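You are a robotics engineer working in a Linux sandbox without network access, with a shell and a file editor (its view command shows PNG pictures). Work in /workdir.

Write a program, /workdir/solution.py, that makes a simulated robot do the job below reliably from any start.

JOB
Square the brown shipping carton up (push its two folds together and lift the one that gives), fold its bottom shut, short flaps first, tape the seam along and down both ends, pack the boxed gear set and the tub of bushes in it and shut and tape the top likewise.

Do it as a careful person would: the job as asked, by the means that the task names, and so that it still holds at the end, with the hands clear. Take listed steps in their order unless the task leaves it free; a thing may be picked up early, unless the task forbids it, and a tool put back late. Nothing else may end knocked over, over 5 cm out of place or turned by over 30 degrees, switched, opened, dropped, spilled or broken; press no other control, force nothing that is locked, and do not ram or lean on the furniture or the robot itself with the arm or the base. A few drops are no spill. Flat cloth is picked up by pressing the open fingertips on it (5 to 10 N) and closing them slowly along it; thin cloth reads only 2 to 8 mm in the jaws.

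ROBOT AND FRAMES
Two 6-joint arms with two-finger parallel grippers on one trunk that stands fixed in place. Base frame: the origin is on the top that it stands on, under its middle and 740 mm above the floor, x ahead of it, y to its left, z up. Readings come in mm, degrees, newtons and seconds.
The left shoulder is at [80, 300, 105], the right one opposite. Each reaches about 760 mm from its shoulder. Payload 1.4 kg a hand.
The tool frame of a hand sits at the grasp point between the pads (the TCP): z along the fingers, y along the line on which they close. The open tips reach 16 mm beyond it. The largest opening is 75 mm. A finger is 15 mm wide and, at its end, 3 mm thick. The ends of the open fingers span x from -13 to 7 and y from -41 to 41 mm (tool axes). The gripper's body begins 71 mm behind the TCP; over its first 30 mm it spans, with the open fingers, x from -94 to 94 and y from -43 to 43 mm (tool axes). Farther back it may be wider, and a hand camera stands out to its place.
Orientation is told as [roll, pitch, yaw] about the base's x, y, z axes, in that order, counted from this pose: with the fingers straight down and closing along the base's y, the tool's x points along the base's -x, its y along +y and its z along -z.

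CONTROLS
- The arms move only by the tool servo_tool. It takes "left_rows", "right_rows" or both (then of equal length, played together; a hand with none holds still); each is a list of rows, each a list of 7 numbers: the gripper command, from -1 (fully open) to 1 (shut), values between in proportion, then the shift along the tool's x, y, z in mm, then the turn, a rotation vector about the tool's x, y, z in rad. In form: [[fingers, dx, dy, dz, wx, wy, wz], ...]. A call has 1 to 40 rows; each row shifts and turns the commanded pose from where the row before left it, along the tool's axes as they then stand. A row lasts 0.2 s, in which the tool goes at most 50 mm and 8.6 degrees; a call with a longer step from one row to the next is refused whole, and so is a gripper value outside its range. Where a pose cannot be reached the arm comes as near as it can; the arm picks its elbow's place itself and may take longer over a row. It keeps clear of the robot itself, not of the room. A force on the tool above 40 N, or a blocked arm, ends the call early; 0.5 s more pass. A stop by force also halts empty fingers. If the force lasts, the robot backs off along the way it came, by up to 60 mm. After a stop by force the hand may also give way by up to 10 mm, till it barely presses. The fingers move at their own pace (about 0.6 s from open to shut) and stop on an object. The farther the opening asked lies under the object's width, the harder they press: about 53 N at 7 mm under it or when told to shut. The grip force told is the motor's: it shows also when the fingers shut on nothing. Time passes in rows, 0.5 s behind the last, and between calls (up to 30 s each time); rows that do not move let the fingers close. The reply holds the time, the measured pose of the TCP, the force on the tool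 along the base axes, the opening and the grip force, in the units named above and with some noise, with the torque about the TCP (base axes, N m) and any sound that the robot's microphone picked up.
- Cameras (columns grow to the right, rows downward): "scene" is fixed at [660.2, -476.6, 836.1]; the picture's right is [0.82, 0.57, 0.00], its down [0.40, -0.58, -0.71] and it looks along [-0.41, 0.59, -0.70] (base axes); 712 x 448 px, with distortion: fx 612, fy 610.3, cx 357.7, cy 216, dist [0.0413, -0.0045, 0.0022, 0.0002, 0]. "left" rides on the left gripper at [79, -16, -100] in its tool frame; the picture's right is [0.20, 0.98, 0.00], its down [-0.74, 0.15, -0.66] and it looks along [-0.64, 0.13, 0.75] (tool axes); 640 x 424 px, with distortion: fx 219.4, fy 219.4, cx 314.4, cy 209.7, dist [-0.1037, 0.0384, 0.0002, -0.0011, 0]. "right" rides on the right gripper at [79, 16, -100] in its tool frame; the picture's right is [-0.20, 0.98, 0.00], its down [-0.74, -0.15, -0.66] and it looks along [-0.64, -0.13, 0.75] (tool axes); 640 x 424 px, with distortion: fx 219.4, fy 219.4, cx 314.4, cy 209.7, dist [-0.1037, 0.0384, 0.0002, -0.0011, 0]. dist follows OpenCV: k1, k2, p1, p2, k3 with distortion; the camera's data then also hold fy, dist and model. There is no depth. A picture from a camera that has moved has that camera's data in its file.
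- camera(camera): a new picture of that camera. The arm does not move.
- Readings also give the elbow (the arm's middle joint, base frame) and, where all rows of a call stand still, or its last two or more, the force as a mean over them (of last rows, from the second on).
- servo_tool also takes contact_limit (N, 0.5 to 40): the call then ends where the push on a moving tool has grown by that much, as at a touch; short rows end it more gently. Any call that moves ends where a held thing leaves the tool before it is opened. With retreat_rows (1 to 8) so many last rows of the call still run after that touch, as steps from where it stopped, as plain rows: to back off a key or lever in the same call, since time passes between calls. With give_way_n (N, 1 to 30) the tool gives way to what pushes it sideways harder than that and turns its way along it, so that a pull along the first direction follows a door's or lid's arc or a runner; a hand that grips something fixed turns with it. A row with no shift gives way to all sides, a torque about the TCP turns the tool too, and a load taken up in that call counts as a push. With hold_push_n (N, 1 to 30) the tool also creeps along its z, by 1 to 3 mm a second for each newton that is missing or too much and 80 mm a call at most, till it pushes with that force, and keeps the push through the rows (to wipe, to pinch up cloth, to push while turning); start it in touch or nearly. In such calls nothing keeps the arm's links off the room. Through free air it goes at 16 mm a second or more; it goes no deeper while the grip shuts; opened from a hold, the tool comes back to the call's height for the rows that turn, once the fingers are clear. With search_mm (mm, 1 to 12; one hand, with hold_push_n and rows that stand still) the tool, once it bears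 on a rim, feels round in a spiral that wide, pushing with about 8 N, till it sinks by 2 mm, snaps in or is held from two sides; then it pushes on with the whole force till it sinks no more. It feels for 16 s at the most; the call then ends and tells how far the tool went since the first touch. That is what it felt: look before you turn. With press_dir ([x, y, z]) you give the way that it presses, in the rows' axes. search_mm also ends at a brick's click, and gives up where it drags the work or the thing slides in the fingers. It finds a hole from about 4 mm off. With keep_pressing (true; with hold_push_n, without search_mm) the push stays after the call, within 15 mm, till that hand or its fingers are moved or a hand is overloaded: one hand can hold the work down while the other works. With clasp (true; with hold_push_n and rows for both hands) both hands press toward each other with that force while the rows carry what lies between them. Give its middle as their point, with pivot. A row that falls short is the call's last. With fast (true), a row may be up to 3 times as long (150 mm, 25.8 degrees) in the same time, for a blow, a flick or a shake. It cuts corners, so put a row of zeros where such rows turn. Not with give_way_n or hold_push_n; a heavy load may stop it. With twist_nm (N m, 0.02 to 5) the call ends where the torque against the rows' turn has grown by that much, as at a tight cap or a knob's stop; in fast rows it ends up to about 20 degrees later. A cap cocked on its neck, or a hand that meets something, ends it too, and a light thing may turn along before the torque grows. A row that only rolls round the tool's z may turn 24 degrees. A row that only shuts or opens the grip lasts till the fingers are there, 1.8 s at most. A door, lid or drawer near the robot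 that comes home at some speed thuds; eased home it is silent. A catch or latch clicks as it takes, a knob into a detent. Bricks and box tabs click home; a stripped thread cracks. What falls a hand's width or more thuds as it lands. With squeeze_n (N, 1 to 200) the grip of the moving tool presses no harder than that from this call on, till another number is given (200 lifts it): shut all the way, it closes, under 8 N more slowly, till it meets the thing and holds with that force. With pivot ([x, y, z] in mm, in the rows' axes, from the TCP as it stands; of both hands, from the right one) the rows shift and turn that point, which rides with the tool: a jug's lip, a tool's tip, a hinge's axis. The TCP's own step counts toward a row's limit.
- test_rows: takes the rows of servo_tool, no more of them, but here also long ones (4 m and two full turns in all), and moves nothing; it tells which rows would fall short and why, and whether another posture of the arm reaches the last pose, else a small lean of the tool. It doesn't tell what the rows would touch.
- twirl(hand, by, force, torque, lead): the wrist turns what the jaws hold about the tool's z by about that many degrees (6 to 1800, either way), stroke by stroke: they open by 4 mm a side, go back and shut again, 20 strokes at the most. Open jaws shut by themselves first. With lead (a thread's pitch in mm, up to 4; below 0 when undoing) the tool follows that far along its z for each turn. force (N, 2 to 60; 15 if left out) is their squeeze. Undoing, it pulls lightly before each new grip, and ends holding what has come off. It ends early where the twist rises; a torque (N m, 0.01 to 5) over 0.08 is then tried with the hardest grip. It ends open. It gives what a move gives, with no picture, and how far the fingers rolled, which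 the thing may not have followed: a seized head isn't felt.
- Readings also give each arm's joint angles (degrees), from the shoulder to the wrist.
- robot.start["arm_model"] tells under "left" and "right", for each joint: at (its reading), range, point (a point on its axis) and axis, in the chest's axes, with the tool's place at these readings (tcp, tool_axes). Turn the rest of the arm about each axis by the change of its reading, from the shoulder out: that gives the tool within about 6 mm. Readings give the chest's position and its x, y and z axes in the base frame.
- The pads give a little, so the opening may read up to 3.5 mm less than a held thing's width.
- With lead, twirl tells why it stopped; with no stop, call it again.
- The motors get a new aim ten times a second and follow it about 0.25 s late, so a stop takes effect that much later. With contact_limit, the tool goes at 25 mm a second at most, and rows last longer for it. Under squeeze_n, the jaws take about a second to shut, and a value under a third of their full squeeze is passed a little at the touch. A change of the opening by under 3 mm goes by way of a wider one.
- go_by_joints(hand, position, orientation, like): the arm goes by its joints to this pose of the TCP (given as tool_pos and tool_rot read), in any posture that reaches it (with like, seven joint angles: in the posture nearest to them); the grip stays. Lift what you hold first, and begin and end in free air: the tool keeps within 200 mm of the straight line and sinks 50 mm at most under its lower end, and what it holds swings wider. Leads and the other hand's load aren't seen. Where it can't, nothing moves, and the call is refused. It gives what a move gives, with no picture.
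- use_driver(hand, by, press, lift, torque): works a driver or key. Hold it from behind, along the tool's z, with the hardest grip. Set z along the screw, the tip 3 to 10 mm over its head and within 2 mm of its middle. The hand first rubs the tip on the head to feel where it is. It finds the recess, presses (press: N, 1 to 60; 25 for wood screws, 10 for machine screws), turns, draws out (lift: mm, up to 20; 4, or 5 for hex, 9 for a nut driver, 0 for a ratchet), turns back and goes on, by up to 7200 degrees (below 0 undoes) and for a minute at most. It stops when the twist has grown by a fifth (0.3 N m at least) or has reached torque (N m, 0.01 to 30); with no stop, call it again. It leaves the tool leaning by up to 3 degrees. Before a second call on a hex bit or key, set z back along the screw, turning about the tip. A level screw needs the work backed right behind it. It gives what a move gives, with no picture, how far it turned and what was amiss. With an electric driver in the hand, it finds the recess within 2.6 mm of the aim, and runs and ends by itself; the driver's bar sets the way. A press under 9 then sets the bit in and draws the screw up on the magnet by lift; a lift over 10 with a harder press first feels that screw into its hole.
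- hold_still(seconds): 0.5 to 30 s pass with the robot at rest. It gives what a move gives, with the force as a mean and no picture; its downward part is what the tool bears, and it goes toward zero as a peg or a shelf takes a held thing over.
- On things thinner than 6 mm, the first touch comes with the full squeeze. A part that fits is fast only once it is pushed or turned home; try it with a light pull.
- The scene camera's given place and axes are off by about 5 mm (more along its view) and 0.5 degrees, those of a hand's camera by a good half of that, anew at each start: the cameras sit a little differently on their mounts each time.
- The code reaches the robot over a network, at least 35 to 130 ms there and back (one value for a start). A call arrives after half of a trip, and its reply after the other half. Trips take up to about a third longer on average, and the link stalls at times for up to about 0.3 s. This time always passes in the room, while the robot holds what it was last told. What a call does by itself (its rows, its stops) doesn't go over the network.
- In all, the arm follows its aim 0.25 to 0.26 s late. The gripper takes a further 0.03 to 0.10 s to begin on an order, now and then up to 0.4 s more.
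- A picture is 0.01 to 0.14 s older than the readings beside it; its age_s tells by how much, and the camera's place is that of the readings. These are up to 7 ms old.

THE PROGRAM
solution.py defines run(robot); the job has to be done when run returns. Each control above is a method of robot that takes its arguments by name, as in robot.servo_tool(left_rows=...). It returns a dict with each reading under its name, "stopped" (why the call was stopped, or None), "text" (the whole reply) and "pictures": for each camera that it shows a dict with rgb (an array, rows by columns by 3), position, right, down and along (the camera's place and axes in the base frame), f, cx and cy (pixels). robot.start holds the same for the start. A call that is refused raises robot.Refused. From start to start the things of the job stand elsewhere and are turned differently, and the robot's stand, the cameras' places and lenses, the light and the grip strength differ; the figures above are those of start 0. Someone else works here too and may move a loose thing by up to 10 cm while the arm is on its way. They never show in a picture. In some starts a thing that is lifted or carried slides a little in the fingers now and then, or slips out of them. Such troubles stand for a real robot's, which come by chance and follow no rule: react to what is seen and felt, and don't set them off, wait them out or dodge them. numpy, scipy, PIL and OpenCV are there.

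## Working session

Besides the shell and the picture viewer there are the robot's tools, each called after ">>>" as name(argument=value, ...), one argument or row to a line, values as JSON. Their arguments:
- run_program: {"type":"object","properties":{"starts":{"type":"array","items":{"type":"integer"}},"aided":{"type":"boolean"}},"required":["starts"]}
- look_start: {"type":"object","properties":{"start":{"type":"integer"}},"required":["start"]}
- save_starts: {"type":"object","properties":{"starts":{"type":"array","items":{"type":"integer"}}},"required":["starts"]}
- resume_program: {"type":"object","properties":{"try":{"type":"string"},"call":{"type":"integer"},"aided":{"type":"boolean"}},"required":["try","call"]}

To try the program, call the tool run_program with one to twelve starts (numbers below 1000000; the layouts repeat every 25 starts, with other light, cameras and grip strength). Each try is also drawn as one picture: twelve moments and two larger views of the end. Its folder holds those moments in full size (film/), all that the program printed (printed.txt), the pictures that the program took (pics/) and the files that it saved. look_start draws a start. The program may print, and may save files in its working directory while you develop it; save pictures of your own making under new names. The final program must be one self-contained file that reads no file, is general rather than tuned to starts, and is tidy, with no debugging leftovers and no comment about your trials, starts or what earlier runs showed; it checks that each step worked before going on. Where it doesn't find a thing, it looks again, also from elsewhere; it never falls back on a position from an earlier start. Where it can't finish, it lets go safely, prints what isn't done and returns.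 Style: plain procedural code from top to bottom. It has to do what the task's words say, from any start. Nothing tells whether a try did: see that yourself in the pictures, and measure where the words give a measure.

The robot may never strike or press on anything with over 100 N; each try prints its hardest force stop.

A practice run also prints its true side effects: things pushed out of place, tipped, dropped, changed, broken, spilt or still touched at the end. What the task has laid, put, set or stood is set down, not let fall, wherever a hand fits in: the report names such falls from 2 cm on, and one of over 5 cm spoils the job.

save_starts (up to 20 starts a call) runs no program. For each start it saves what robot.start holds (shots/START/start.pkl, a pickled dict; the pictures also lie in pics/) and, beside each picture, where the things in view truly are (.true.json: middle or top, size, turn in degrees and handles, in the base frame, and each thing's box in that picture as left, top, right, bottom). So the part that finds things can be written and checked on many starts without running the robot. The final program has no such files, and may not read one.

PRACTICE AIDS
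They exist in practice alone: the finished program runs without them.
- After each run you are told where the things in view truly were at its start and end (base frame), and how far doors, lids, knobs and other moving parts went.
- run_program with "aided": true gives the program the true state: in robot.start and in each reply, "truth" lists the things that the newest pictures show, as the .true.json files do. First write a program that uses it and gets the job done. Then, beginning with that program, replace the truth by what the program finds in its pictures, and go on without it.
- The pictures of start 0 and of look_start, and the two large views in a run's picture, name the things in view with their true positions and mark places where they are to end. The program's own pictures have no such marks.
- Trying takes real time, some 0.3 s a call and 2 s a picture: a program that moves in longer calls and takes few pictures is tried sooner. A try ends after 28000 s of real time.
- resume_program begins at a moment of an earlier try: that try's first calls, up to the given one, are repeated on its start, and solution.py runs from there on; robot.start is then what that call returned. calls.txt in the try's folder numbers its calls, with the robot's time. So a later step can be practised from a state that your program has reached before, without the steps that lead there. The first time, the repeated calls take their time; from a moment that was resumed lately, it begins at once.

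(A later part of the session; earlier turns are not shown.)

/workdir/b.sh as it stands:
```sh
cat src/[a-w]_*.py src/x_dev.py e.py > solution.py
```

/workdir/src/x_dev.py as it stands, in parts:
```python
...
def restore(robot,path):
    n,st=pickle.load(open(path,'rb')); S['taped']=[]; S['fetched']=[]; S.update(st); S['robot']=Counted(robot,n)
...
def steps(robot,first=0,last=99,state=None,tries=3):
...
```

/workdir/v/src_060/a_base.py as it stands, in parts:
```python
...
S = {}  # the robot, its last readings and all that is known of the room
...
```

```bash
cd /workdir && cat src/a_base.py src/c_move.py src/x_dev.py
```

```text
from functools import partial

import cv2
import numpy as np
from scipy.ndimage import gaussian_filter
from scipy.spatial.transform import Rotation

HANDS = ("left", "right")
SIDE = {"left": 1.0, "right": -1.0}
OTHER = {"left": "right", "right": "left"}
EX, EY, EZ = np.eye(3)
DOWN = np.diag([-1.0, 1.0, -1.0])

S = {}  # the robot, its last readings and all that is known of the room


class Trouble(Exception):
    """A step could not be done."""


class NoWay(Trouble):
    """A pose cannot be reached; nothing has moved."""


# ---------------------------------------------------------------- frames

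def unit(v):
    v = np.asarray(v, float)
    return v / np.linalg.norm(v, axis=-1, keepdims=True)


def wrap(deg):
    return (deg + 180.0) % 360.0 - 180.0


def sin(deg):
    return np.sin(np.radians(deg))


def cos(deg):
    return np.cos(np.radians(deg))


def atan2(y, x):
    return np.degrees(np.arctan2(y, x))


def rx(deg):
    c, s = cos(deg), sin(deg)
    return np.array([[1, 0, 0], [0, c, -s], [0, s, c]])


def ry(deg):
    c, s = cos(deg), sin(deg)
    return np.array([[c, 0, s], [0, 1, 0], [-s, 0, c]])


def rz(deg):
    c, s = cos(deg), sin(deg)
    return np.array([[c, -s, 0], [s, c, 0], [0, 0, 1]])


def turn(vector):
    """Rotation matrix of a rotation vector in radians."""
    return cv2.Rodrigues(np.asarray(vector, float))[0]


def turn_vector(R):
    return Rotation.from_matrix(R).as_rotvec()


def frame(p=(0, 0, 0), R=None):
    T = np.eye(4)
    T[:3, 3] = p
    if R is not None:
        T[:3, :3] = R
    return T


def inv(T):
    return frame(-T[:3, :3].T @ T[:3, 3], T[:3, :3].T)


def at(T, points):
    """Points given in the frame T, told in its parent frame."""
    return np.asarray(points, float) @ T[:3, :3].T + T[:3, 3]


def between(A, B, t):
    R = A[:3, :3] @ turn(t * turn_vector(A[:3, :3].T @ B[:3, :3]))
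    return frame(A[:3, 3] + t * (B[:3, 3] - A[:3, 3]), R)


def apart(A, B):
    """Distance (mm) and angle (degrees) between two poses."""
    c = (np.trace(A[:3, :3].T @ B[:3, :3]) - 1) / 2
    return np.linalg.norm(A[:3, 3] - B[:3, 3]), np.degrees(np.arccos(np.clip(c, -1, 1)))


def pointing(z, x):
    """Tool axes with the fingers along z and the camera's side toward x."""
    z = unit(z)
    y = unit(np.cross(z, x))
    return np.column_stack([np.cross(y, z), y, z])


# ---------------------------------------------------------------- kinematics

UPPER, FORE, FORE_BEND, WRIST = 264.0, 252.2, 13.76, 74.0
TCP, TIP = np.array([44.0, 0.0, 166.3]), np.array([0.0, 0.0, 15.0])
Q_MIN = np.array([-148.0, -88.0, 2.0, -88.0, -88.0, -118.0])
Q_MAX = np.array([148.0, 118.0, 175.0, 88.0, 88.0, 118.0])


def foot(hand):
    return np.array([60.0, 300.0 * SIDE[hand], 105.0])


def chain(hand, q):
    """Tool pose, and a point and the axis of each joint."""
    R1 = rz(q[0])
    shoulder = foot(hand) + 20.0 * R1[:, 0]
    elbow = shoulder + UPPER * (R1 @ ry(q[1]))[:, 2]
    fore = elbow + FORE * (R1 @ ry(q[1] + q[2] - FORE_BEND))[:, 2]
    R4 = R1 @ ry(q[1] + q[2] + q[3])
    wrist = fore + WRIST * R4[:, 2]
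    R = R4 @ rx(-q[4]) @ rz(q[5])
    points = np.array([foot(hand), shoulder, elbow, fore, wrist, wrist])
    axes = np.array([EZ, R1[:, 1], R1[:, 1], R1[:, 1], -R4[:, 0], R[:, 2]])
    return frame(wrist + R @ TCP, R), points, axes


def fk(hand, q):
    return chain(hand, q)[0]


def ik(hand, T):
    """Joint angles for a tool pose, and how many degrees the tightest joint has to spare."""
    R = T[:3, :3]
    w = T[:3, 3] - R @ TCP - foot(hand)
    q1 = atan2(w[1], w[0])
    L = rz(-q1) @ R
    q5 = np.degrees(np.arcsin(np.clip(L[1, 2], -1, 1)))
    pitch = (atan2(L[0, 2], L[2, 2]) + 40.0) % 360.0 - 40.0
    M = rx(q5) @ ry(-pitch) @ L
    r = np.hypot(w[0], w[1]) - 20.0 - WRIST * sin(pitch)
    z = w[2] - WRIST * cos(pitch)
    c = (r * r + z * z - UPPER ** 2 - FORE ** 2) / (2 * UPPER * FORE)
    bend = np.degrees(np.arccos(np.clip(c, -1, 1)))
    q2 = atan2(r, z) - atan2(FORE * sin(bend), UPPER + FORE * cos(bend))
    q3 = bend + FORE_BEND
    q = np.array([q1, q2, q3, pitch - q2 - q3, q5, atan2(M[1, 0], M[0, 0])])
    spare = min((q - Q_MIN).min(), (Q_MAX - q).min(), bend - 10.0 - 100.0 * max(c - 1, 0))
    return q, spare


def joints(hand):
    a = S["now"][hand + "_joint angles"]
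    s = SIDE[hand]
    return np.array([-s * a[0], a[1], a[3], a[4], s * (a[5] - 90.0), -s * a[6]])


def read_pose(hand):
    R = Rotation.from_euler("xyz", S["now"][hand + "_tool_rot"], degrees=True).as_matrix()
    return frame(S["now"][hand + "_tool_pos"], R @ DOWN)


# ---------------------------------------------------------------- where the arms truly are

STIFFNESS = np.radians([80.0, 80.0, 80.0, 10.0, 10.0, 10.0])  # N m a degree
DRAG = np.array([0.33, 0.22, 0.27, 0.85, 0.9, 0.8])  # degrees by which a moving joint without load trails
MID_POSTURE = np.array([0.0, 0.0, 100.0, 70.0, 0.0, 0.0])


def nudge(x):
    """A small change of pose from three shifts (mm) and three turns (degrees)."""
    return frame(x[:3], turn(np.radians(x[3:6])))


def joint_torques(hand, q, force, point=(0, 0, 0), torque=(0, 0, 0)):
    """Torques in the joints from a force (base axes) at a point of the tool."""
    T, p, a = chain(hand, q)
    return ((np.cross(at(T, point) - p, force) / 1000.0 + torque) * a).sum(1)


def weight_torques(hand, q):
    T, p, a = chain(hand, q)
    middles = np.array([p[0], (p[1] + p[2]) / 2, (p[2] + p[3]) / 2, (p[3] + p[4]) / 2 + 40 * a[4], p[4],
                        at(T, [-40, 0, -95])])
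    weights = np.triu(np.tile([0.0, 11.8, 9.8, 4.4, 3.4, 6.9], (6, 1)))
    lever = weights @ middles - weights.sum(1)[:, None] * p
    return (lever[:, 0] * a[:, 1] - lever[:, 1] * a[:, 0]) / 1000.0


def error_terms(hand, q, trailing=np.zeros(6)):
    """What the joints' errors grow with: nothing, load, play, the last move's way, and the angle."""
    g = weight_torques(hand, q)
    return np.array([np.ones(6), g, np.tanh(g / 0.03), np.tanh(3 * trailing),
                     sin(q - MID_POSTURE), cos(q - MID_POSTURE) - 1])


def stand(hand, errors):
    return frame(foot(hand)) @ nudge(errors[6]) @ frame(-foot(hand))


def true_fk(hand, q, terms=None, errors=None):
    errors = S["errors"][hand] if errors is None else errors
    terms = error_terms(hand, q) if terms is None else terms
    return stand(hand, errors) @ fk(hand, q + (terms * errors[:6]).sum(0))


def true_ik(hand, T):
    errors = S["errors"][hand]
    q, spare = ik(hand, inv(stand(hand, errors)) @ T)
    q = q - (error_terms(hand, q) * errors[:6]).sum(0)
    return q, min(spare + 6.0, (q - Q_MIN).min(), (Q_MAX - q).min())


def tool(hand):
    q = joints(hand)
    return true_fk(hand, q, error_terms(hand, q, S["told"][hand] - q))


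def aim(hand):
    return true_fk(hand, S["aim"][hand])


def opening(hand):
    return S["now"][hand + "_opening"]


# ---------------------------------------------------------------- moving

def take_over(hand):
    """Go on from the pose that is read, which the robot holds after a stop."""
    S["cmd"][hand] = read_pose(hand)
    S["told"][hand] = joints(hand)
    S["aim"][hand] = joints(hand)
    S["trim"][hand] = np.zeros(6)
    S["way"][hand] = np.zeros(6)
    S["push"][hand] = np.zeros(6)


def drag(hand, q):
    return DRAG + 0.145 * np.abs(weight_torques(hand, q) + lead(hand, q, S["push"][hand]) * STIFFNESS)


def lead(hand, q, push):
    """Degrees by which the command must lead q to bear the load and to give the push."""
    weight, middle = S["load"][hand]
    torques = joint_torques(hand, q, weight * EZ, middle) + joint_torques(hand, q, push[:3], S["tip"][hand], push[3:])
    return torques / STIFFNESS - 0.03 * weight_torques(hand, q)


def send(told, **options):
    """Command lists of joint angles for one hand or both."""
    count = max(len(qs) for qs in told.values())
    last = {h: S["told"][h] for h in told}
    pose = {h: S["cmd"][h] for h in told}
    steps = []
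    for k in range(count):
        goal = {h: np.clip(qs[min(k, len(qs) - 1)], Q_MIN + 2.5, Q_MAX - 2.5) for h, qs in told.items()}
        for parts in range(1, 60):
            qs = [{h: last[h] + (goal[h] - last[h]) * (i + 1) / parts for h in told} for i in range(parts)]
            poses = [{h: fk(h, q[h]) for h in told} for q in qs]
            far, angle = np.max([apart(a[h], b[h]) for a, b in zip([pose] + poses, poses) for h in told], axis=0)
            if far < 48 and angle < 8.3:
                break
        steps += zip(qs, poses)
        last, pose = goal, poses[-1]
    for k in range(0, len(steps), 40):
        rows = {h + "_rows": [] for h in told}
        for q, T in steps[k:k + 40]:
            for h in told:
                D = inv(S["cmd"][h]) @ T[h]
                rows[h + "_rows"].append([1 - S["jaws"][h] / 37.5, *D[:3, 3].tolist(), *turn_vector(D[:3, :3]).tolist()])
                S["cmd"][h], S["told"][h] = T[h], q[h]
        S["now"] = S["robot"].servo_tool(**rows, **options)
        S["heard"] += "".join(line for line in S["now"]["text"].split("\n") if line.startswith("heard"))
        if S["now"]["stopped"] or "out of reach" in S["now"]["text"]:
            for h in told:
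                take_over(h)
            raise Trouble("the robot stopped short (%s)" % (S["now"]["stopped"] or "out of reach"))


def follow(paths, pushes=None, **options):
    """Take the hands through lists of joint angles, leading them for friction, load and push."""
    told = {}
    for h, path in paths.items():
        wanted = np.asarray((pushes or {}).get(h, S["push"][h]), float)
        wanted = np.pad(wanted, [(0, 0)] * (wanted.ndim - 1) + [(0, 6 - wanted.shape[-1])])
        if wanted.ndim == 1:
            wanted = np.linspace(S["push"][h], wanted, len(path) + 1)[1:]
        told[h] = []
        for q, push in zip(path, wanted):
            S["way"][h] = np.clip(S["way"][h] + (q - S["aim"][h]) / 0.3, -1, 1)
            S["aim"][h], S["push"][h] = q, push
            told[h].append(q + drag(h, q) * S["way"][h] + S["trim"][h] + lead(h, q, push))
    send(told, **options)


def through(paths, pushes=None, **options):
    """Take the hands through lists of tool poses."""
    solved = {h: [true_ik(h, T) for T in path] for h, path in paths.items()}
    if min(spare for path in solved.values() for _, spare in path) < -4:
        raise NoWay("a pose is out of reach")
    follow({h: [q for q, _ in path] for h, path in solved.items()}, pushes, **options)


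def straight(goals, step=25.0, pushes=None, least=1, **options):
    """Move the tools in straight lines, by so many mm a row."""
    start = {h: aim(h) for h in goals}
    far, angle = np.max([apart(start[h], T) for h, T in goals.items()], axis=0)
    n = int(max(least, np.ceil(far / step), np.ceil(angle / min(7.0, step / 2))))
    through({h: [between(start[h], T, (i + 1) / n) for i in range(n)] for h, T in goals.items()}, pushes, **options)


def settle(*hands, within=1.5, tries=3):
    """Trim the commands till free hands rest where they are aimed."""
    for _ in range(tries):
        off = [h for h in hands if apart(fk(h, joints(h)) @ frame(S["tip"][h]), fk(h, S["aim"][h]) @ frame(S["tip"][h]))[0] > within]
        if not off:
            return
        for h in off:
            miss = S["aim"][h] - joints(h)
            way = np.where(np.abs(miss) > 0.12, np.sign(miss), S["way"][h])
            S["trim"][h] += np.clip(miss, -3, 3) * np.where(way * S["way"][h] > 0.9, 0.9, 0.3)
            S["way"][h] = way
        follow({h: [S["aim"][h]] for h in off})


def jaws(widths, **options):
    """Open or shut the fingers to these widths."""
    S["jaws"].update(widths)
    send({h: [S["told"][h]] * 2 for h in widths}, **options)


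def wait(seconds):
    S["now"] = S["robot"].hold_still(seconds=seconds)


def felt_torques(hand):
    """Torques in the joints from what the hand pushes on, beyond its load and the friction."""
    q = joints(hand)
    return (S["told"][hand] - q - lead(hand, q, np.zeros(6)) - drag(hand, q) * S["way"][hand]) * STIFFNESS


def felt_push(hand):
    """The force with which the hand's working point pushes."""
    q = joints(hand)
    J = np.column_stack([joint_torques(hand, q, e, S["tip"][hand]) for e in np.eye(3)])
    doubt = drag(hand, q) * STIFFNESS
    A = J / doubt[:, None]
    return np.linalg.solve(A.T @ A + 0.01 * np.eye(3), A.T @ (felt_torques(hand) / doubt))


def begin(robot):
    S.update(robot=robot, now=robot.start, taped=[], fetched=[], heard="")
    for name in ("cmd", "told", "aim", "trim", "way", "push", "jaws", "load", "tip", "errors", "held", "things", "tint", "eyes", "holds"):
        S[name] = {}
    for h in HANDS:
        take_over(h)
        S["jaws"][h], S["load"][h], S["tip"][h] = 75.0, (0.0, np.zeros(3)), np.zeros(3)
        S["errors"][h], S["held"][h], S["holds"][h] = np.zeros((8, 6)), np.zeros((0, 4)), None
    S["errors"]["scene"] = np.zeros(6)


def anchor(hand):
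    """Make the robot's commanded pose a known one."""
    T = S["cmd"][hand]
    angles = Rotation.from_matrix(T[:3, :3] @ DOWN).as_euler("xyz", degrees=True)
    S["now"] = S["robot"].go_by_joints(hand=hand, position=T[:3, 3].tolist(), orientation=angles.tolist())


import pickle, time, copy, sys, traceback
np.set_printoptions(suppress=True,linewidth=220,precision=1)
LOG=[]; OUT=open('out.txt','w')
def say(*a): print(*a,file=OUT); OUT.flush()
class Counted:
    def __init__(s,robot,n=0): s.r=robot; s.n=n; s.start=robot.start; s.Refused=robot.Refused; s.truth=robot.start.get('truth')
    def __getattr__(s,name):
        def f(**k):
            r=getattr(s.r,name)(**k); s.n+=1; s.truth=r.get('truth',s.truth)
            extra=[l for l in r['text'].split('\n') if not l.startswith(('t:','left_','right_','chest','left joints','right joints','stops so'))]
            extra=[l for l in extra if not ('rip' in l or 'snap' in l)]
            if extra and name!='camera': say('  !',s.n,str(extra)[:400])
            F=[round(float(np.linalg.norm(r.get(h+'_ft_force',0)))) for h in HANDS]
            if max(F)>25 and name!='camera': say('  F',s.n,F,[f.name for f in traceback.extract_stack() if f.name not in ('send','follow','through','straight','f')][-1])
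            return r
        return f
def mark(name):
    pickle.dump((S['robot'].n,{k:v for k,v in S.items() if k not in('robot',)}),open(f'state_{name}.pkl','wb')); say('MARK',name,'call',S['robot'].n,'t',S['now']['t'])
def restore(robot,path):
    n,st=pickle.load(open(path,'rb')); S['taped']=[]; S['fetched']=[]; S.update(st); S['robot']=Counted(robot,n)
def snap(*cams,tag=''):
    for c in cams:
        r=S['robot'].camera(camera=c); p=dict(r['pictures'][c])
        LOG.append(dict(cam=c,tag=tag,pic=p,now={k:v for k,v in S['now'].items() if k not in('pictures','text','truth')},truth=r.get('truth'),told=dict(S['told'])))
    return p
def dump(): pickle.dump(LOG,open('log.pkl','wb'))
def truth(): return {t['name'].replace('brown shipping carton','c'):t for t in S['robot'].truth}
def tell(tag=''):
    T=truth(); s=''
    for n in sorted(T):
        t=T[n]
        if 'now' in t and (abs(t['now'])>1 and 'back wall' not in n): s+=' '+''.join(w[0] for w in n.split()[1:])+'=%.1f'%t['now']
        elif n=='c' or (n=='red tape gun' and t['centre'][2]>32): s+=f" {n[:3]}{[int(x) for x in t['centre']]} y{t.get('yaw')} t{t.get('tilt')}"
    say('   T',tag,s)
def show(h,tag=''):
    n=S['now']; tip=frame(S['tip'][h]); A=aim(h)@tip; T=tool(h)@tip
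    extra=[l for l in n['text'].split('\n') if not l.startswith(('t:','left_','right_','chest','left joints','right joints','stops so'))]
    say(tag,S['robot'].n,n['t'],h[0],'aim',A[:3,3].round(0),'d',(T-A)[:3,3].round(1),'push',felt_push(h).round(1),n[h+'_opening'],extra or '')
def cal9():
    for h in HANDS:
        z=np.load(f'/workdir/v/cal9_{h}.npy').reshape(8,6); S['errors'][h]=z[[0,2,3,4,5,6,7,1]]
LIMIT=2400
def watchdog():
    import threading, os, faulthandler
    def bark():
        say('WATCHDOG'); faulthandler.dump_traceback(file=OUT); OUT.flush()
        try: dump()
        finally: os._exit(3)
    t=threading.Timer(LIMIT,bark); t.daemon=True; t.start(); return t
def run(robot):
    dog=watchdog(); t0=time.time()
    try: trial(robot)
    except Exception: where()
    dump(); dog.cancel(); say('real',round(time.time()-t0))
def ang():
    T=truth(); return [T[n]['now'] for n in ('c left wall','c right wall') if n in T][0]

WALLS=['left','right','front','back']
def true_box(T=None):
    T=T or truth(); names=[f'c {w} wall' for w in WALLS]+[f'c {w} {e} flap' for e in ('bottom','top') for w in WALLS]; names[2]='c'
    old=S.setdefault('tb',dict(a=2.,f=np.zeros(8)))
    for n in names[:2]:
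        if n in T: old['a']=T[n]['now']
    if names[3] in T: old['a']=180-T[names[3]]['now']
    for k in range(8):
        if names[4+k] in T: old['f'][k]=T[names[4+k]]['now']
    B=carton_blocks(carton(np.eye(4),old['a'],old['f'])); I=[i for i,n in enumerate(names) if n in T]
    P=np.array([B[i][0][:3,3] for i in I]); Q=np.array([T[names[i]]['centre'] for i in I])
    R=Rotation.align_vectors(Q-Q.mean(0),P-P.mean(0))[0].as_matrix()
    return carton(frame(Q.mean(0)-R@P.mean(0),R),old['a'],old['f'])
def like(b,guess):
    return min([b,spun(b)],key=lambda c:apart(c['T'],guess['T'])[1])
def tell(tag=''):
    b=true_box(); b=like(b,S['box']) if 'box' in S else b
    e=Rotation.from_matrix(b['T'][:3,:3]).as_euler('xyz',degrees=True)
    say('   T',tag,b['T'][:3,3].round(0),'rpy',e.round(0),'a',round(b['angle'],1),b['flaps'].round(0))
def true_find(guess=None):
    return note_carton(like(true_box(),guess or S['box']))
_through=through
def through(paths,pushes=None,**o):
    n=max(len(p) for p in paths.values()); m=S.get('split')
    if not m or n<=m+2: return _through(paths,pushes,**o)
    for i in range(0,n,m):
        ok=_through({h:p[i:i+m] for h,p in paths.items()},pushes and {h:(p[i:i+m] if np.ndim(p)==2 else p) for h,p in pushes.items()},**o)
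        S.get('each',lambda:[show(h,' .') for h in paths])()
        [snap(c) for c in S.get('cams',['scene'])]; tell()
    return ok
def onwalls(pair=(0,1)):
    b=like(true_box(),S['box'])
    say('  on',*[at(inv(wall_frames(b)[k]),tip(h)).round(0) for h,k in facing_walls(b,pair).items()])
def gun(h='left'):
    T=truth(); t=T.get('red tape gun')
    if t:
        G=tool(h)@inv(S['grip']); say('   G centre',at(inv(G),t['centre']).round(0),'handle',at(inv(G),t['handles'][0]).round(0),'torques',(felt_torques(h)*100).round(0))
def others():
    for n,t in truth().items():
        if not n.startswith(('c','blue','boxed','tub','red tape gun')): say('   O',t)
def true_grip(h='left'):
    t=truth()['red tape gun']; G=tool(h)@inv(S['grip']); c=at(inv(G),t['centre']); d=c-at(inv(G),t['handles'][0])
    R=ry(atan2(-d[2],d[0])); in_hand(h,inv(frame(c-R@[0,0,29],R))@S['grip'])
def log(c):
    n=S['now']; p=dict(n['pictures'][c]); p['png']=cv2.imencode('.png',np.asarray(p.pop('rgb'),np.uint8))[1]
    LOG.append(dict(cam=c,tag=S.get('stage',''),call=S['robot'].n,pic=p,now={k:v for k,v in n.items() if k not in('pictures','text','truth')},truth=n.get('truth'),told=dict(S['told']),
        S=copy.deepcopy({k:S[k] for k in S if k not in ('robot','now','postures','eyes')})))
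def snap(*cams,tag=''): return take(*cams)


def judge(b,share):
    if b is None: return say('   V none')
    t=like(true_box(),b); 
    say('   V',round(share,2),b['T'][:3,3].round(0),'yaw',round(yaw_of(b['T'])),'a',round(b['angle']),b['flaps'].round(0),'| err',(b['T']-t['T'])[:3,3].round(0),round(apart(b['T'],t['T'])[1],1),round(b['angle']-t['angle'],1),(b['flaps']-t['flaps']).round(0).astype(int))
def steps(robot,first=0,last=99,state=None,tries=3):
    if state is True: pass
    elif state: restore(robot,f'/workdir/runs/{state}/state_{first}.pkl')
    else:
        begin(Counted(robot)); draw_postures()
        for h in HANDS: anchor(h)
    for k,(name,step) in list(enumerate(STEPS))[first:last]:
        S['stage']=k
        for _ in range(tries):
            if attempt(name,step): break
            if tries>1: attempt("let go", let_go)
        else: return
        mark(k+1)
    if last==99:
        for hand in HANDS: attempt("clear", partial(travel, hand, HOME))
        take('scene'); tell()


def where():
    e=sys.exc_info(); say('EXC',repr(e[1])[:200],' > '.join(f'{f.name}:{f.lineno}' for f in traceback.extract_tb(e[2])[-9:]))


def restore_log(robot,run,k,call):
    restore(robot,f'/workdir/runs/{run}/state_{k}.pkl')
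    e=[e for e in pickle.load(open(f'/workdir/runs/{run}/log.pkl','rb')) if e['call']==call][0]
    S.update(e['S']); S['now']={**e['now'],**robot.start}; S['robot'].n=call
    if 'aim' in e['S']: return
    for h in HANDS:
        take_over(h); S['told'][h]=e['told'][h]; S['cmd'][h]=fk(h,e['told'][h]); S['jaws'][h]=opening(h)
```

```bash
cd /workdir && cat src/k_tape.py src/p_job.py
```

```text
# ---------------------------------------------------------------- taping

GUN_WEIGHT, GUN_MIDDLE = 4.5, np.array([15.0, -3.0, 29.0])
END = LONG / 2 + CARD
TAIL = 55.0  # how far the roller goes down each end
PRESS, PULL, HOLD = 6.3, 1.8, 13.0  # newtons on the roller, to unwind the tape, and under the hand that holds the carton


def seam_frame(box):
    """A frame on the shut side that is up, with x along the seam and away from the robot."""
    T = box["T"]
    yaw = wrap(2 * yaw_of(T)) / 2
    return spot(T[0, 3], T[1, 3], yaw, T[2, 3] + HIGH / 2 + CARD)


def rolling(seam, along, up, forward):
    """The tool's pose with the roller's axle at a place of the seam's frame and the gun leaning forward."""
    R = ry(forward) @ np.column_stack([-EZ, -EX, EY])
    return seam @ frame([along, 0, up], R) @ frame(-ROLLER) @ S["grip"]


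def holding(seam, along, up, skew, tilt):
    """The right hand with a fingertip on either side of the seam."""
    return touching(at(seam, [along, 0, up]), lean(yaw_of(seam) + skew, tilt, 180), -EZ)


def hold_flaps():
    """Press both long flaps flat with the open fingers of the right hand near the seam's far end, and see where that leaves the carton."""
    seam, flaps = seam_frame(S["box"]), loose_flaps(S["box"])
    use_fingertips({"right": 75.0})
    travel("right", holding(seam, 62, 65, 42, 44), margin=10)
    settle("right", within=2.5)
    straight({"right": holding(seam, 64, 6, 42, 40)}, 8, {"right": -2 * EZ})
    straight({"right": holding(seam, 65, -2, 43, 40)}, 5, {"right": -9 * EZ})
    box, share = fit_shut(shaded(take("scene", "right"), gun_blocks()), bent(S["box"], flaps, 90))
    judge(box, share)  #D
    far, angle = apart(box["T"], S["box"]["T"])
    if share > 0.45 and (far > 22 or angle > 9):
        raise Trouble("the carton has slid away under the hand")
    note_carton(bent(box if share > 0.45 else S["box"], flaps, 90))


def lift_holder():
    """Lift the right hand straight up, since flaps that no tape holds spring after it."""
    straight({"right": aim("right")}, pushes={"right": NO_PUSH}, least=2)
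    straight({"right": reaching("right", shifted(aim("right"), 65 * EZ))}, 9)
    travel("right", HOME, margin=14)


def gun_blocks():
    return [block(tool("left") @ inv(S["grip"]), [-154, -63, 0], [154, 63, 58])]


def bring_gun():
    """Hang the gun before the carton's near end, by way of the air over the carton."""
    seam = seam_frame(S["box"])
    make_room("left", rolling(seam, -END, 100, 8))
    travel("left", rolling(seam, -40, 105, 12), margin=25, pace=0.7)
    straight({"left": rolling(seam, -END - ROLLER_RADIUS - 28, 100, 8)}, 14)
    straight({"left": rolling(seam, -END - ROLLER_RADIUS - 24, -TAIL, 4)}, 16)


def measure_grip():
    """See with the other hand's camera how the gun hangs in the fingers, and where the carton stands."""
    G = tool("left") @ inv(S["grip"])
    watch("right", np.vstack([at(G, GUN_BALLS[:, :3]), carton_points(S["box"])[::9]]), 35, 130)
    check_hold("left")
    views = take("scene", "right")
    if not see_grip("left", views + take("left")):
        raise Trouble("the gun has slid in the fingers")
    box, share = fit_carton(shaded(views, gun_blocks()), S["box"], 110)
    judge(box, share)  #D
    if share > 0.55 and apart(box["T"], S["box"]["T"])[0] > 20:
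        raise Trouble("the carton has been moved")


def roll(along, up, forward, push, step=4.0, least=1, hold=None):
    """Take the roller to a place of the seam's frame with a push (along, up); gives what is heard on the way."""
    seam = S["seam"]
    goals, pushes = {"left": rolling(seam @ frame(-S["drift"] * EY), along, up, forward)}, {"left": seam[:3, [0, 2]] @ push}
    if hold is not None:
        goals["right"], pushes["right"] = aim("right"), seam[:3, [0, 2]] @ hold
    before, way = len(S["heard"]), np.linalg.norm(roller()[[0, 2]] - [along, up])
    straight(goals, step, pushes, least)
    S["drift"] = np.clip(S["drift"] + np.interp(way, [6, 30], [0.15, 0.7]) * roller()[1], -10, 10)
    say('roll', round(along), up, forward, roller().round(0), felt_push("left"), S["heard"][before:])  #D
    return S["heard"][before:]


def roller():
    return at(inv(S["seam"]), tip("left"))


def tape_near_end():
    """Stick the tape's end to the near wall and roll it up and over the edge; False if no tape comes off."""
    r, wall = ROLLER_RADIUS, -END - ROLLER_RADIUS
    for aside in (0, 9, -18, 27, -36):
        S["seam"] = S["seam"] @ frame(aside * EY)
        roll(wall - 16, -TAIL, 3, (0, 0), 6)
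        settle("left", within=2.5)
        S["drift"] = 0.0
        roll(wall, -TAIL, 3, (0.7, 0))
        roll(wall, -TAIL, 3, (PRESS, 0), least=4, hold=(-0.4 * PRESS, -HOLD))
        S["seam"] = S["seam"] @ frame((roller()[0] - wall - 4) * EX)
        if "rip" in roll(wall + 2, -9, 3, (PRESS, PULL / 2), 5):
            break
        roll(wall - 16, -12, 3, (0, 0), least=4, hold=(0, -9))
    else:
        return False
    tell()  #D
    roll(wall + 2, 3, 3, (1, 0.5), least=3, hold=(0, -9))
    for up in (11, 16, 21):
        roll(wall + 2, r + up, 3, (0.4, 0))
        if roller()[2] > r + 2:
            break
    for ahead in (15, 20, 25, 30):
        roll(ahead - END, r + up - 4, 3, (0.4, 0))
        if roller()[0] > 10 - END:
            break
    roll(ahead - END, r, 3, (0.4, -PRESS), least=5)
    return "snap" not in S["heard"]


def roll_top(stops):
    """Roll along the top to these places in turn; False if the tape tears or does not come off."""
    for along in stops:
        forward, was = np.interp(along, [-90, 0, 60, 94], [3, 25, 40, 48]), roller()[0]
        for aside in (0, 9, -18, 27):
            if aside:
                S["seam"] = S["seam"] @ frame(aside * EY)
                roll(along, ROLLER_RADIUS + 8, forward, (0, 0), least=3)
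                roll(was, ROLLER_RADIUS + 8, forward, (0, 0), 6)
                roll(was, ROLLER_RADIUS, forward, (0, -PRESS - 1), least=4)
            if "rip" in roll(along, ROLLER_RADIUS, forward, (PULL, -PRESS - 1), 5):
                break
        else:
            return False
        if "snap" in S["heard"]:
            return False
    return True


def tape_along():
    """Roll the tape along the seam, and set the right hand on it behind the gun; False if that fails."""
    seam = seam_frame(S["box"])
    if not roll_top((-55, -17, 22, 60)):
        return False
    mates = [np.vstack(body("left", S["aim"]["left"]))] * 2
    choice = easiest("right", [(s, t) for s in (45, 30, 60) for t in (35, 45, 25)],
                     lambda c: [holding(seam, -55, up, *c) for up in (25, 0)], [None] * 2, 75.0, mates)
    travel("right", holding(seam, -55, 25, *choice), margin=14)
    straight({"right": holding(seam, -55, -2, *choice)}, 6)
    straight({"right": aim("right")}, pushes={"right": -HOLD * EZ}, least=3)
    roll(END - 15, ROLLER_RADIUS, 48, (PULL, -PRESS), 5)
    return True


def tape_far_end():
    """Roll the tape over the far edge and down the wall, and tip the blade into it; False if it ends too high."""
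    r, wall = ROLLER_RADIUS, END + ROLLER_RADIUS
    roll(END - 1, r, 48, (PULL, -PRESS), 3)
    for more in (0, 5, 10, 15):
        roll(wall + more, r - 1, 50, (PULL, -0.7), least=3)
        if roller()[0] > wall - 4:
            break
    for down in (12, 15, 18, 21):
        roll(wall + more + down - 3, -down, 52, (0, 0))
        if roller()[2] < -9:
            break
    roll(wall, -13, 52, (-0.7, -0.5))
    roll(wall, -13, 52, (-PRESS, -0.7), least=4, hold=(0.4 * PRESS, -HOLD))
    heard = ""
    for pull in (PULL, 2 * PULL, 3 * PULL):
        heard += roll(wall, -TAIL, 52, (-PRESS, -pull), least=2)
        if roller()[2] < 12 - TAIL:
            break
    whole = roller()[2] < 20 - TAIL and "rip" in heard and "snap" not in S["heard"]
    tell()  #D
    for forward in (42, 35, 28, 20):
        if "snap" in roll(wall, -TAIL, forward, (-PRESS, -0.7), 6):
            break
    roll(wall + 8, -TAIL, forward, (0, 0), least=4, hold=(0, -6))
    roll(wall + 25, 20 - TAIL, 45, (0, 0), 8)
    return whole


def tape_seam():
    """Lay one strip up the near end, along the seam and down the far end; True if it is whole."""
    S.update(heard="", seam=seam_frame(S["box"]), drift=0.0)
    whole = tape_near_end()
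    lift_holder()
    if whole and tape_along():
        whole = tape_far_end()
        lift_holder()
        return whole
    roll(roller()[0], 80, np.interp(roller()[0], [-80, 60], [8, 40]), (0, 0), 10)
    return False


def tape_seen(views, face, places):
    """Whether a face looks more orange at these places of its x axis than on both sides of them."""
    points = at(face, lattice(places, [-54, -5, 5, 54], 0)).reshape(-1, 4, 3)
    most = np.full(len(points), np.nan)
    for view in views:
        orange = sample(view["colour"], project(view, points))[..., 0]
        steps = orange[:, 1:3].min(1) - np.maximum(orange[:, [0, 3]].max(1), S["tint"][view["camera"]][0] + 0.8)
        most = np.fmax(most, np.where(seen(view, points).all(1), steps, np.nan))
    say('tape', (most * 100).round())  #D
    return (most > 0.22).sum() > 0.85 * max(np.isfinite(most).sum(), 0.6 * len(most))


def is_taped(shut, whole):
    """Look at the tape along the seam, and at its far end unless that was heard and felt to be whole."""
    for hand in HANDS:
        watch(hand, carton_points(shut)[::3], 45, 130)
    views = take("scene", *HANDS)
    shut = fit_shut(views, shut)[0]
    judge(shut, 0)  #D
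    if not tape_seen(views, seam_frame(shut), np.arange(-96, 97, 12)):
        return False
    end = seam_frame(note_carton(shut)) @ frame(END * EX, ry(90))
    if whole and not S.get('far'):
        return True
    watch("left", at(end, border(25, 54, 0) + 25 * EX), 20, front=end[:3, 2])
    return tape_seen(take("left"), end, np.arange(18, 39, 4))


# ---------------------------------------------------------------- the job

def plan_places():
    """Choose where to square, turn and tape the carton: as far out as the table and the leaflet allow."""
    side = np.sign(S["box"]["T"][1, 0])

    def fits(T, a, b, bearing):
        rim = np.column_stack([at(T, border(a, b, 5)), np.zeros(32)])
        return block_gaps(rim, POLE + S["things"].get("leaflet", [])).min() > 12 and inside_table(at(T, [bearing, 0, 0])) > 0

    for t in np.linspace(0, 1, 11):
        S["station"] = spot(250 - 49 * t, 90 + 45 * t, 40 + 10 * t)
        if fits(S["station"], END, WIDE / 2 + CARD, END):
            break
    for x in np.arange(235, 199, -5):
        S["bench"] = spot(x, 30 * side, 90 * side)
        if fits(S["bench"], (LONG + WIDE) / 2, HIGH / 2 + FLAP, 0) and inside_table([x + 75, 0, 0]) > 0:
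            break
    S["work area"] = [block(S["bench"], [-315, -125, 0], [235, 125, 200]), block(np.eye(4), [90, -130, 0], [x + 160, 265, 200]),
                      block(S["station"], [-280, -45, 0], [0, 45, 200]), block(S["station"], [-130, -100, 0], [150, 100, 200])]
    S["packer"] = {"gear set": "left" if S["gear set"][1, 3] > 40 else "right", "tub": "left"}
    say('places', S["station"][:2, 3], x)  #D


def clear_table():
    """Put the goods out of the way, each in reach of the hand that will pack it."""
    plan_places()
    for name in sorted(GOODS, key=lambda name: max(best_grip(h, name, S[name], False)[1] for h in HANDS) < 8):
        try:
            hand_to(S["packer"][name], name, True, S["work area"])
        except NoWay:
            S["packer"][name] = OTHER[S["packer"][name]] if name == "gear set" else "left"
            hand_to(S["packer"][name], name, name == "gear set", S["work area"])


def square():
    for _ in range(9):
        box = observe()
        off = inv(low_fold(flat_at(S["bench"]))) @ low_fold(box)
        far, angle = np.hypot(off[0, 3] - np.clip(off[0, 3], 0, 70 * (box["angle"] > 30)), off[1, 3]), abs(yaw_of(off))
        slack = 1 + (box["angle"] > 10)
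        if box["angle"] > 73:
            return
        if far < 14 * slack and angle < 4.5 * slack:
            square_up()
        elif far < 60 and angle < 15:
            drag_flat(S["bench"], 2)
        else:
            drag_flat(shifted(S["bench"], -22 * EX), 1)
    raise Trouble("the walls do not stay up")


def bring_carton(place, within=8.0, degrees=4.0):
    """Carry the carton till it is seen at the place."""
    for _ in range(4):
        T = S["box"]["T"]
        by = wrap(2 * (yaw_of(place) - yaw_of(T))) / 2
        if np.linalg.norm((place - T)[:2, 3]) < within and abs(by) < degrees:
            return
        carry(*place[:2, 3], by)
        observe()
        within, degrees = within + 3, degrees + 1
    raise Trouble("the carton does not come to its place")


def stand_carton(up):
    """Turn the carton between the hands till its bottom (up is 1) or its top (-1) is up."""
    place = spot(S["bench"][0, 3], 85, 90)
    for _ in range(4):
        if up * S["box"]["T"][2, 2] > 0.5:
            return
        bring_carton(place, 22, 5)
        before, axis = S["box"], up * S["box"]["T"][:3, 2]
        quarter_turn(-np.sign(axis[0]) if abs(axis[0]) > 0.5 else 1, place)
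        observe([before])
    raise Trouble("the carton does not turn over")


def fold_shut(overbend):
    """Fold the side that is up shut, short flaps first; overbend tells how far these can be pushed in."""
    jams = overbend < 140
    for _ in range(7):
        short, long = (S["box"]["flaps"][list(flaps_on_top(pair).values())] for pair in ((0, 1), (2, 3)))
        if long.min() > 40:
            return
        if short.min() < 65 and long.max() < 20:
            fold_short(overbend)
        else:
            bring_carton(S["station"], 14, 6)
            if jams and long.max() < 33:
                trap_short_flaps()
            else:
                fold_long()
                jams = True
        observe()
    raise Trouble("the flaps do not stay folded")


def fold_bottom():
    stand_carton(1)
    fold_shut(150)


def fold_top():
    observe()
    bring_carton(S["station"], 14, 6)
    fold_shut(128)


def tape():
    flaps = loose_flaps(S["box"])
    if flaps:
        bring_carton(S["station"], 10, 4)
        hand_to("left", "gun")
        pick("left", "gun", True)
        bring_gun()
        measure_grip()
        hold_flaps()
        shut, whole = S["box"], tape_seam()
        note_carton(bent(shut, flaps[:2], 90 if whole else 55))
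        put("left", S["gun"])
        if not is_taped(shut, whole):
            raise Trouble("the tape does not lie along the seam and down both ends")
        S["taped"] += flaps
    return_gun()


def turn_over():
    stand_carton(-1)
    bring_carton(S["station"], 14, 5)


def return_gun():
    place = S["gun's place"]
    far, angle = apart(S["gun"], place)
    if far > 25 or angle > 12:
        hand = "left" if place[1, 3] > 0 else "right"
        hand_to(hand, "gun", False)
        pick(hand, "gun", False)
        put(hand, place)


STEPS = [("find the things", look_round), ("clear the table's middle", clear_table), ("square the carton up", square),
         ("fold the bottom shut", fold_bottom), ("tape the bottom", tape), ("turn the carton over", turn_over),
         ("pack the gear set", partial(pack, "gear set", 0)), ("pack the tub", partial(pack, "tub", 180)),
         ("fold the top shut", fold_top), ("tape the top", tape)]


def back_off(hand):
    """Stop pushing and draw the hand back from what it touches."""
    follow({hand: [S["aim"][hand]] * 2}, {hand: NO_PUSH})
    T, gap = aim(hand), room(hand)
    away = unit((T[:3, 3] - (S["box"]["T"][:3, 3] if "box" in S else 0)) * [1, 1, 0] + 20 * EZ)
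    ways = [true_ik(hand, shifted(T, d * unit(way))) for d in (30, 60) for way in (away, away + EZ, EZ, EZ - T[:3, 2], -T[:3, 2])]
    best = max([S["aim"][hand]] + [q for q, spare in ways if spare > 0], key=lambda q: min(gap(q), 35))
    follow({hand: np.linspace(S["aim"][hand], best, 6)})
    anchor(hand)


def let_go():
    """Free both hands, set down what they hold, and look again at all that may have moved."""
    for hand in HANDS:
        back_off(hand)
    for hand in HANDS:
        name = S["holds"][hand]
        if name and holds_on(hand):
            put(hand, S[name])
        elif name:
            release(hand, name)
            seek(name)
    if "table" in S:
        observe()


def attempt(name, step):
    """Do a step; True if it worked."""
    try:
        step()
    except (Trouble, S["robot"].Refused) as why:
        where()  #D
        print("Could not %s: %s" % (name, why))
        return False
    return True


def run(robot):
    begin(robot)
    draw_postures()
    for hand in HANDS:
        anchor(hand)
    for k, (name, step) in enumerate(STEPS):
        for _ in range(3):
            if attempt(name, step):
                break
            attempt("let go", let_go)
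        else:
            print("Not done: " + ", ".join(name for name, _ in STEPS[k:]))
            break
    for hand in HANDS:
        attempt("take the %s hand clear" % hand, partial(travel, hand, HOME))
```

```bash
cd /workdir && cat > e.py <<'EOF'
def trial(robot):
    restore(robot,'/workdir/runs/078_start6/state_3.pkl'); S['far']=True
    steps(robot,3,99,True,3)
EOF
sh b.sh; cat src/d_plan.py src/e_things.py
```

```text
# ---------------------------------------------------------------- keeping clear

POLE = drum(np.eye(4), 26, 0, 900, 4) + drum(np.eye(4), 45, 0, 90, 4) + [block(np.eye(4), [-70, -70, 600], [70, 70, 1200])]
HAND_BALLS = 2 * len(FINGER_BALLS) + len(PALM_BALLS)
FOREARM, UPPER_ARM, FIXED = -13, -9, -5  # where these parts begin among an arm's balls
RANDOM = np.random.default_rng(0)


def ball_gap(a, b):
    return (np.linalg.norm(a[:, None, :3] - b[None, :, :3], axis=2) - a[:, None, 3] - b[None, :, 3]).min()


def block_gaps(balls, blocks):
    """For each ball, its distance from the nearest of the boxes."""
    T, half = np.array([b[0] for b in blocks]), np.array([b[1] for b in blocks])
    d = np.abs((balls[None, :, :3] - T[:, None, :3, 3]) @ T[:, :3, :3]) - half[:, None]
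    return (np.linalg.norm(np.maximum(d, 0), axis=2) + np.minimum(d.max(2), 0)).min(0) - balls[:, 3]


def body(hand, q, width=None):
    """Balls where an arm truly is, and those of what it holds."""
    errors = S["errors"][hand]
    q, base = q + errors[0], stand(hand, errors)
    balls = arm_balls(hand, q, max(S["jaws"][hand], opening(hand)) if width is None else width)
    balls[:, :3] = at(base, balls[:, :3])
    held = S["held"][hand].copy()
    if len(held):
        held[:, :3] = at(base @ fk(hand, q), held[:, :3])
    return balls, held


def own_gap(balls):
    """How far a hand keeps from its own arm."""
    return min(ball_gap(balls[:HAND_BALLS + 2], balls[UPPER_ARM:]), ball_gap(balls[HAND_BALLS - 2:HAND_BALLS], balls[FOREARM:UPPER_ARM]))


def room(hand, ignore=(), other=None, width=None):
    """A function that tells how many mm an arm at given joint angles keeps from everything."""
    blocks = POLE + [b for name, thing in S["things"].items() if name not in ignore for b in thing]
    mate = np.vstack(body(OTHER[hand], S["aim"][OTHER[hand]] if other is None else other))
    skip = 8 if "table" in ignore else 0

    def gap(q):
        balls, held = body(hand, q, width)
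        moving = np.vstack([balls[:FIXED], held])
        low = balls[skip:FIXED] if skip else moving
        return min(block_gaps(moving, blocks).min(), (low[:, 2] - low[:, 3]).min(), own_gap(balls),
                   ball_gap(held, balls[FOREARM:]) if len(held) else 1e3,
                   1e3 if "arm" in ignore else ball_gap(moving, mate))

    return gap


def route(hand, start, goal, gap, margin):
    """Joint angles to pass on a free way from start to goal."""
    ends = [(q, gap(q)) for q in (start, goal)]

    def free(a, b):
        t, span = 0.0, np.abs(b - a) @ [8.0, 8.0, 8.0, 5.0, 4.0, 3.0] + 1e-6
        while t < 1:
            q = a + t * (b - a)
            need = min([margin] + [g - 3 + 0.5 * np.abs(q - end).max() for end, g in ends])
            spare = gap(q) - need
            if spare < 0 or np.abs(ik(hand, fk(hand, q))[0] - q).max() > 1:
                return False
            t += max(spare, 15.0) / span
        return True

    if free(start, goal):
        return [start, goal]
    low = np.array([min(start[0], goal[0]) - 35, -55, 50, -60, -65, -112])
    high = np.array([max(start[0], goal[0]) + 35, 45, 155, 84, 65, 112])
    trees = [[(start, -1)], [(goal, -1)]]
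    for k in range(1500):
        tree, facing = trees[k % 2], trees[1 - k % 2]
        target = np.clip(RANDOM.uniform(low, high), Q_MIN + 4, Q_MAX - 4)
        i = int(np.argmin([np.linalg.norm(q - target) for q, _ in tree]))
        new = tree[i][0] + (target - tree[i][0]) * min(1.0, RANDOM.uniform(10, 50) / np.linalg.norm(target - tree[i][0]))
        if not free(new, tree[i][0]):
            continue
        tree.append((new, i))
        j = int(np.argmin([np.linalg.norm(q - new) for q, _ in facing]))
        if free(new, facing[j][0]):
            halves = []
            for nodes, n in ((tree, len(tree) - 1), (facing, j)):
                halves.append([])
                while n >= 0:
                    halves[-1].append(nodes[n][0])
                    n = nodes[n][1]
            way = halves[k % 2][::-1] + halves[1 - k % 2]
            for _ in range(25):
                a, b = np.sort(RANDOM.uniform(0, len(way) - 1, 2))
                qa, qb = (way[int(t)] + t % 1 * (way[int(t) + 1] - way[int(t)]) for t in (a, b))
                if int(a) < int(b) and free(qa, qb):
                    way = way[:int(a) + 1] + [qa, qb] + way[int(b) + 1:]
            return way
    raise NoWay("the %s arm finds no free way" % hand)


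def travel(hand, goal, ignore=(), margin=22.0, pace=1.0):
    """Take a hand through free air to a pose or to joint angles."""
    if np.ndim(goal) == 2:
        goal, spare = true_ik(hand, goal)
        if spare < -3:
            raise NoWay("a pose is out of the %s arm's reach" % hand)
    if np.abs(joints(hand) - S["aim"][hand]).max() > 3.5:
        say('ANCHOR', hand, joints(hand) - S["aim"][hand])  #D
        anchor(hand)
    way = route(hand, S["aim"][hand], goal, room(hand, ignore), margin)
    fine = np.vstack([np.linspace(a, b, int(np.abs(b - a).max() / 3) + 2) for a, b in zip(way, way[1:])])
    poses = [fk(hand, q) for q in fine]
    costs = np.array([apart(a, b) for a, b in zip(poses, poses[1:])]) / [36.0, 7.0]
    rows = np.r_[0, np.cumsum(np.maximum(costs.max(1), np.abs(np.diff(fine, axis=0)).max(1) / 7.0) + 1e-9)] / pace
    steps = np.r_[0.45, np.ones(int(rows[-1])), 0.45, 0.15]
    marks = np.cumsum(steps) / steps.sum() * rows[-1]
    S["trim"][hand], S["push"][hand] = np.zeros(6), np.zeros(6)
    follow({hand: np.column_stack([np.interp(marks, rows, column) for column in fine.T])})


def lean(azimuth, tilt, roll):
    """Tool axes: the fingers tilt from straight down toward an azimuth; without roll the camera is on top."""
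    return rz(azimuth) @ ry(-tilt) @ rz(180 + roll) @ DOWN


def tip_at(point, R):
    return frame(point, R) @ frame(-TIP)


def ease(hand, T, shapes, width=0.0, mate=None):
    """How well a pose at work suits an arm: the least of its clearances, in mm."""
    q, spare = true_ik(hand, T)
    balls, _ = body(hand, q, width)
    others = POLE + [b for name, thing in S["things"].items() if name != "carton" for b in thing]
    gaps = [2.0 * spare - 8, block_gaps(balls[:FIXED], others).min(), (balls[8:FIXED, 2] - balls[8:FIXED, 3]).min() + 8,
            own_gap(balls) - 4]
    if shapes:
        gaps.append(block_gaps(balls[10:FIXED], shapes).min() + 8)
    if mate is not None:
        gaps.append(ball_gap(balls[:FIXED], mate) + 4)
    return np.array(gaps)


def touching(point, R, way):
    """The pose in which the fingertips, moving that way, just meet a face at the point."""
    corners = np.array([[x, y, 16.0] for x in (-12, 7) for y in (-3, 3)]) - TIP
    corners = corners @ R.T
    share = np.exp((corners @ way - (corners @ way).max()) / 1.5)
    return tip_at(point - share @ corners / share.sum(), R)


def easiest(hand, choices, path, shapes, width=0.0, mates=None, enough=20.0):
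    """The first choice whose path(choice) suits the arm well among the shapes at each pose, or else the best."""
    best = (-np.inf, None)
    for choice in choices:
        poses = path(choice)
        score = min(2.0 * ik(hand, T)[1] for T in poses)
        for T, near, mate in zip(poses, shapes, mates or [None] * len(poses)):
            if score > best[0]:
                score = min(score, ease(hand, T, near, width, mate).min())
        if score > best[0]:
            best = (score, choice)
        if score > enough:
            break
    say('easiest', hand, round(best[0]), np.array(best[1]))  #D
    return best[1]


def leans(azimuths, tilts, rolls):
    """All blends of these angles, those that stand early in the lists first."""
    ranked = sorted(np.ndindex(len(azimuths), len(tilts), len(rolls)), key=sum)
    return [(azimuths[i], tilts[j], rolls[k]) for i, j, k in ranked]


# ---------------------------------------------------------------- the things of the job

LONG, WIDE, HIGH, CARD, FLAP = 210.0, 150.0, 96.0, 4.0, 75.0
FLAT = 2.0  # the angle between the walls of the flat carton
ON_SIDE = rx(90)
GOODS = {"gear set": (104.0, 54.0, 36.0), "tub": (55.0, 55.0, 38.0)}
ROLLER, ROLLER_RADIUS = np.array([141.0, -49.0, 29.0]), 12.0
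GUN_GRIP = frame([-58, -17, 20], pointing(-EZ, EX))
GUN_BALLS = np.array([[141, -49, 16, 14], [141, -49, 42, 14], [115, -25, 14, 16], [115, -25, 44, 16], [90, -15, 29, 30],
                      [58, 8, 29, 37], [33, 33, 29, 37], [8, 8, 29, 37], [33, -17, 29, 37], [-25, -17, 15, 25],
                      [-110, -17, 29, 20], [-140, -17, 29, 20]], float)


def carton(T, angle, flaps=None):
    """A carton's state. Its frame is at its middle, x along the seam and z toward flaps 0 to 3."""
    return {"T": T, "angle": float(angle), "flaps": np.zeros(8) if flaps is None else np.array(flaps, float)}


def wall_frames(box):
    """The middles of the walls' inner faces (short, short, long, long), each with y pointing inward."""
    T, a = box["T"], box["angle"]
    across = WIDE / 2 * np.array([cos(a), sin(a), 0])
    return [T @ frame(-LONG / 2 * EX, rz(a - 180)), T @ frame(LONG / 2 * EX, rz(a)),
            T @ frame(-across), T @ frame(across, rz(180))]


def flap_frame(box, k, angle=None):
    """A flap's frame on its crease: z toward its free edge, y toward its inner side."""
    upright = frame(R=np.eye(3) if k < 4 else ry(180))
    crease = HIGH / 2 - (CARD if k % 4 < 2 else 0)
    return wall_frames(box)[k % 4] @ upright @ frame(crease * EZ, rx(-(box["flaps"][k] if angle is None else angle)))


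def carton_blocks(box):
    """Four walls and eight flaps."""
    halves = [WIDE / 2, WIDE / 2, LONG / 2, LONG / 2]
    tops = [HIGH / 2 - CARD] * 2 + [HIGH / 2] * 2
    walls = [block(W, [-w, -CARD, -h], [w, 0, h]) for W, w, h in zip(wall_frames(box), halves, tops)]
    return walls + [block(flap_frame(box, k), [3 - halves[k % 4], -CARD, 0], [halves[k % 4] - 3, 0, FLAP])
                    for k in range(8)]


def lying(fold, angle):
    """The carton on its side; fold is a frame on the table at the fold that stays down."""
    return carton(fold @ frame([(LONG + WIDE * cos(angle)) / 2, 0, CARD + WIDE / 2 * sin(angle)], ON_SIDE), angle)


def moved(box, T):
    return carton(T, box["angle"], box["flaps"])


def spun(box):
    """The same carton, told in a frame that is turned half round its z."""
    return carton(box["T"] @ frame(R=rz(180)), box["angle"], box["flaps"][[1, 0, 3, 2, 5, 4, 7, 6]])


def upended(box):
    """The same carton, told in a frame that is turned half round its x."""
    return carton(box["T"] @ frame(R=rx(180)), 180 - box["angle"], box["flaps"][[4, 5, 7, 6, 0, 1, 3, 2]])


def yaw_of(T):
    return atan2(T[1, 0], T[0, 0])


def spot(x, y, yaw, z=0.0):
    return frame([x, y, z], rz(yaw))


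def note_carton(box):
    S["box"], S["things"]["carton"] = box, carton_blocks(box)
    return box
```

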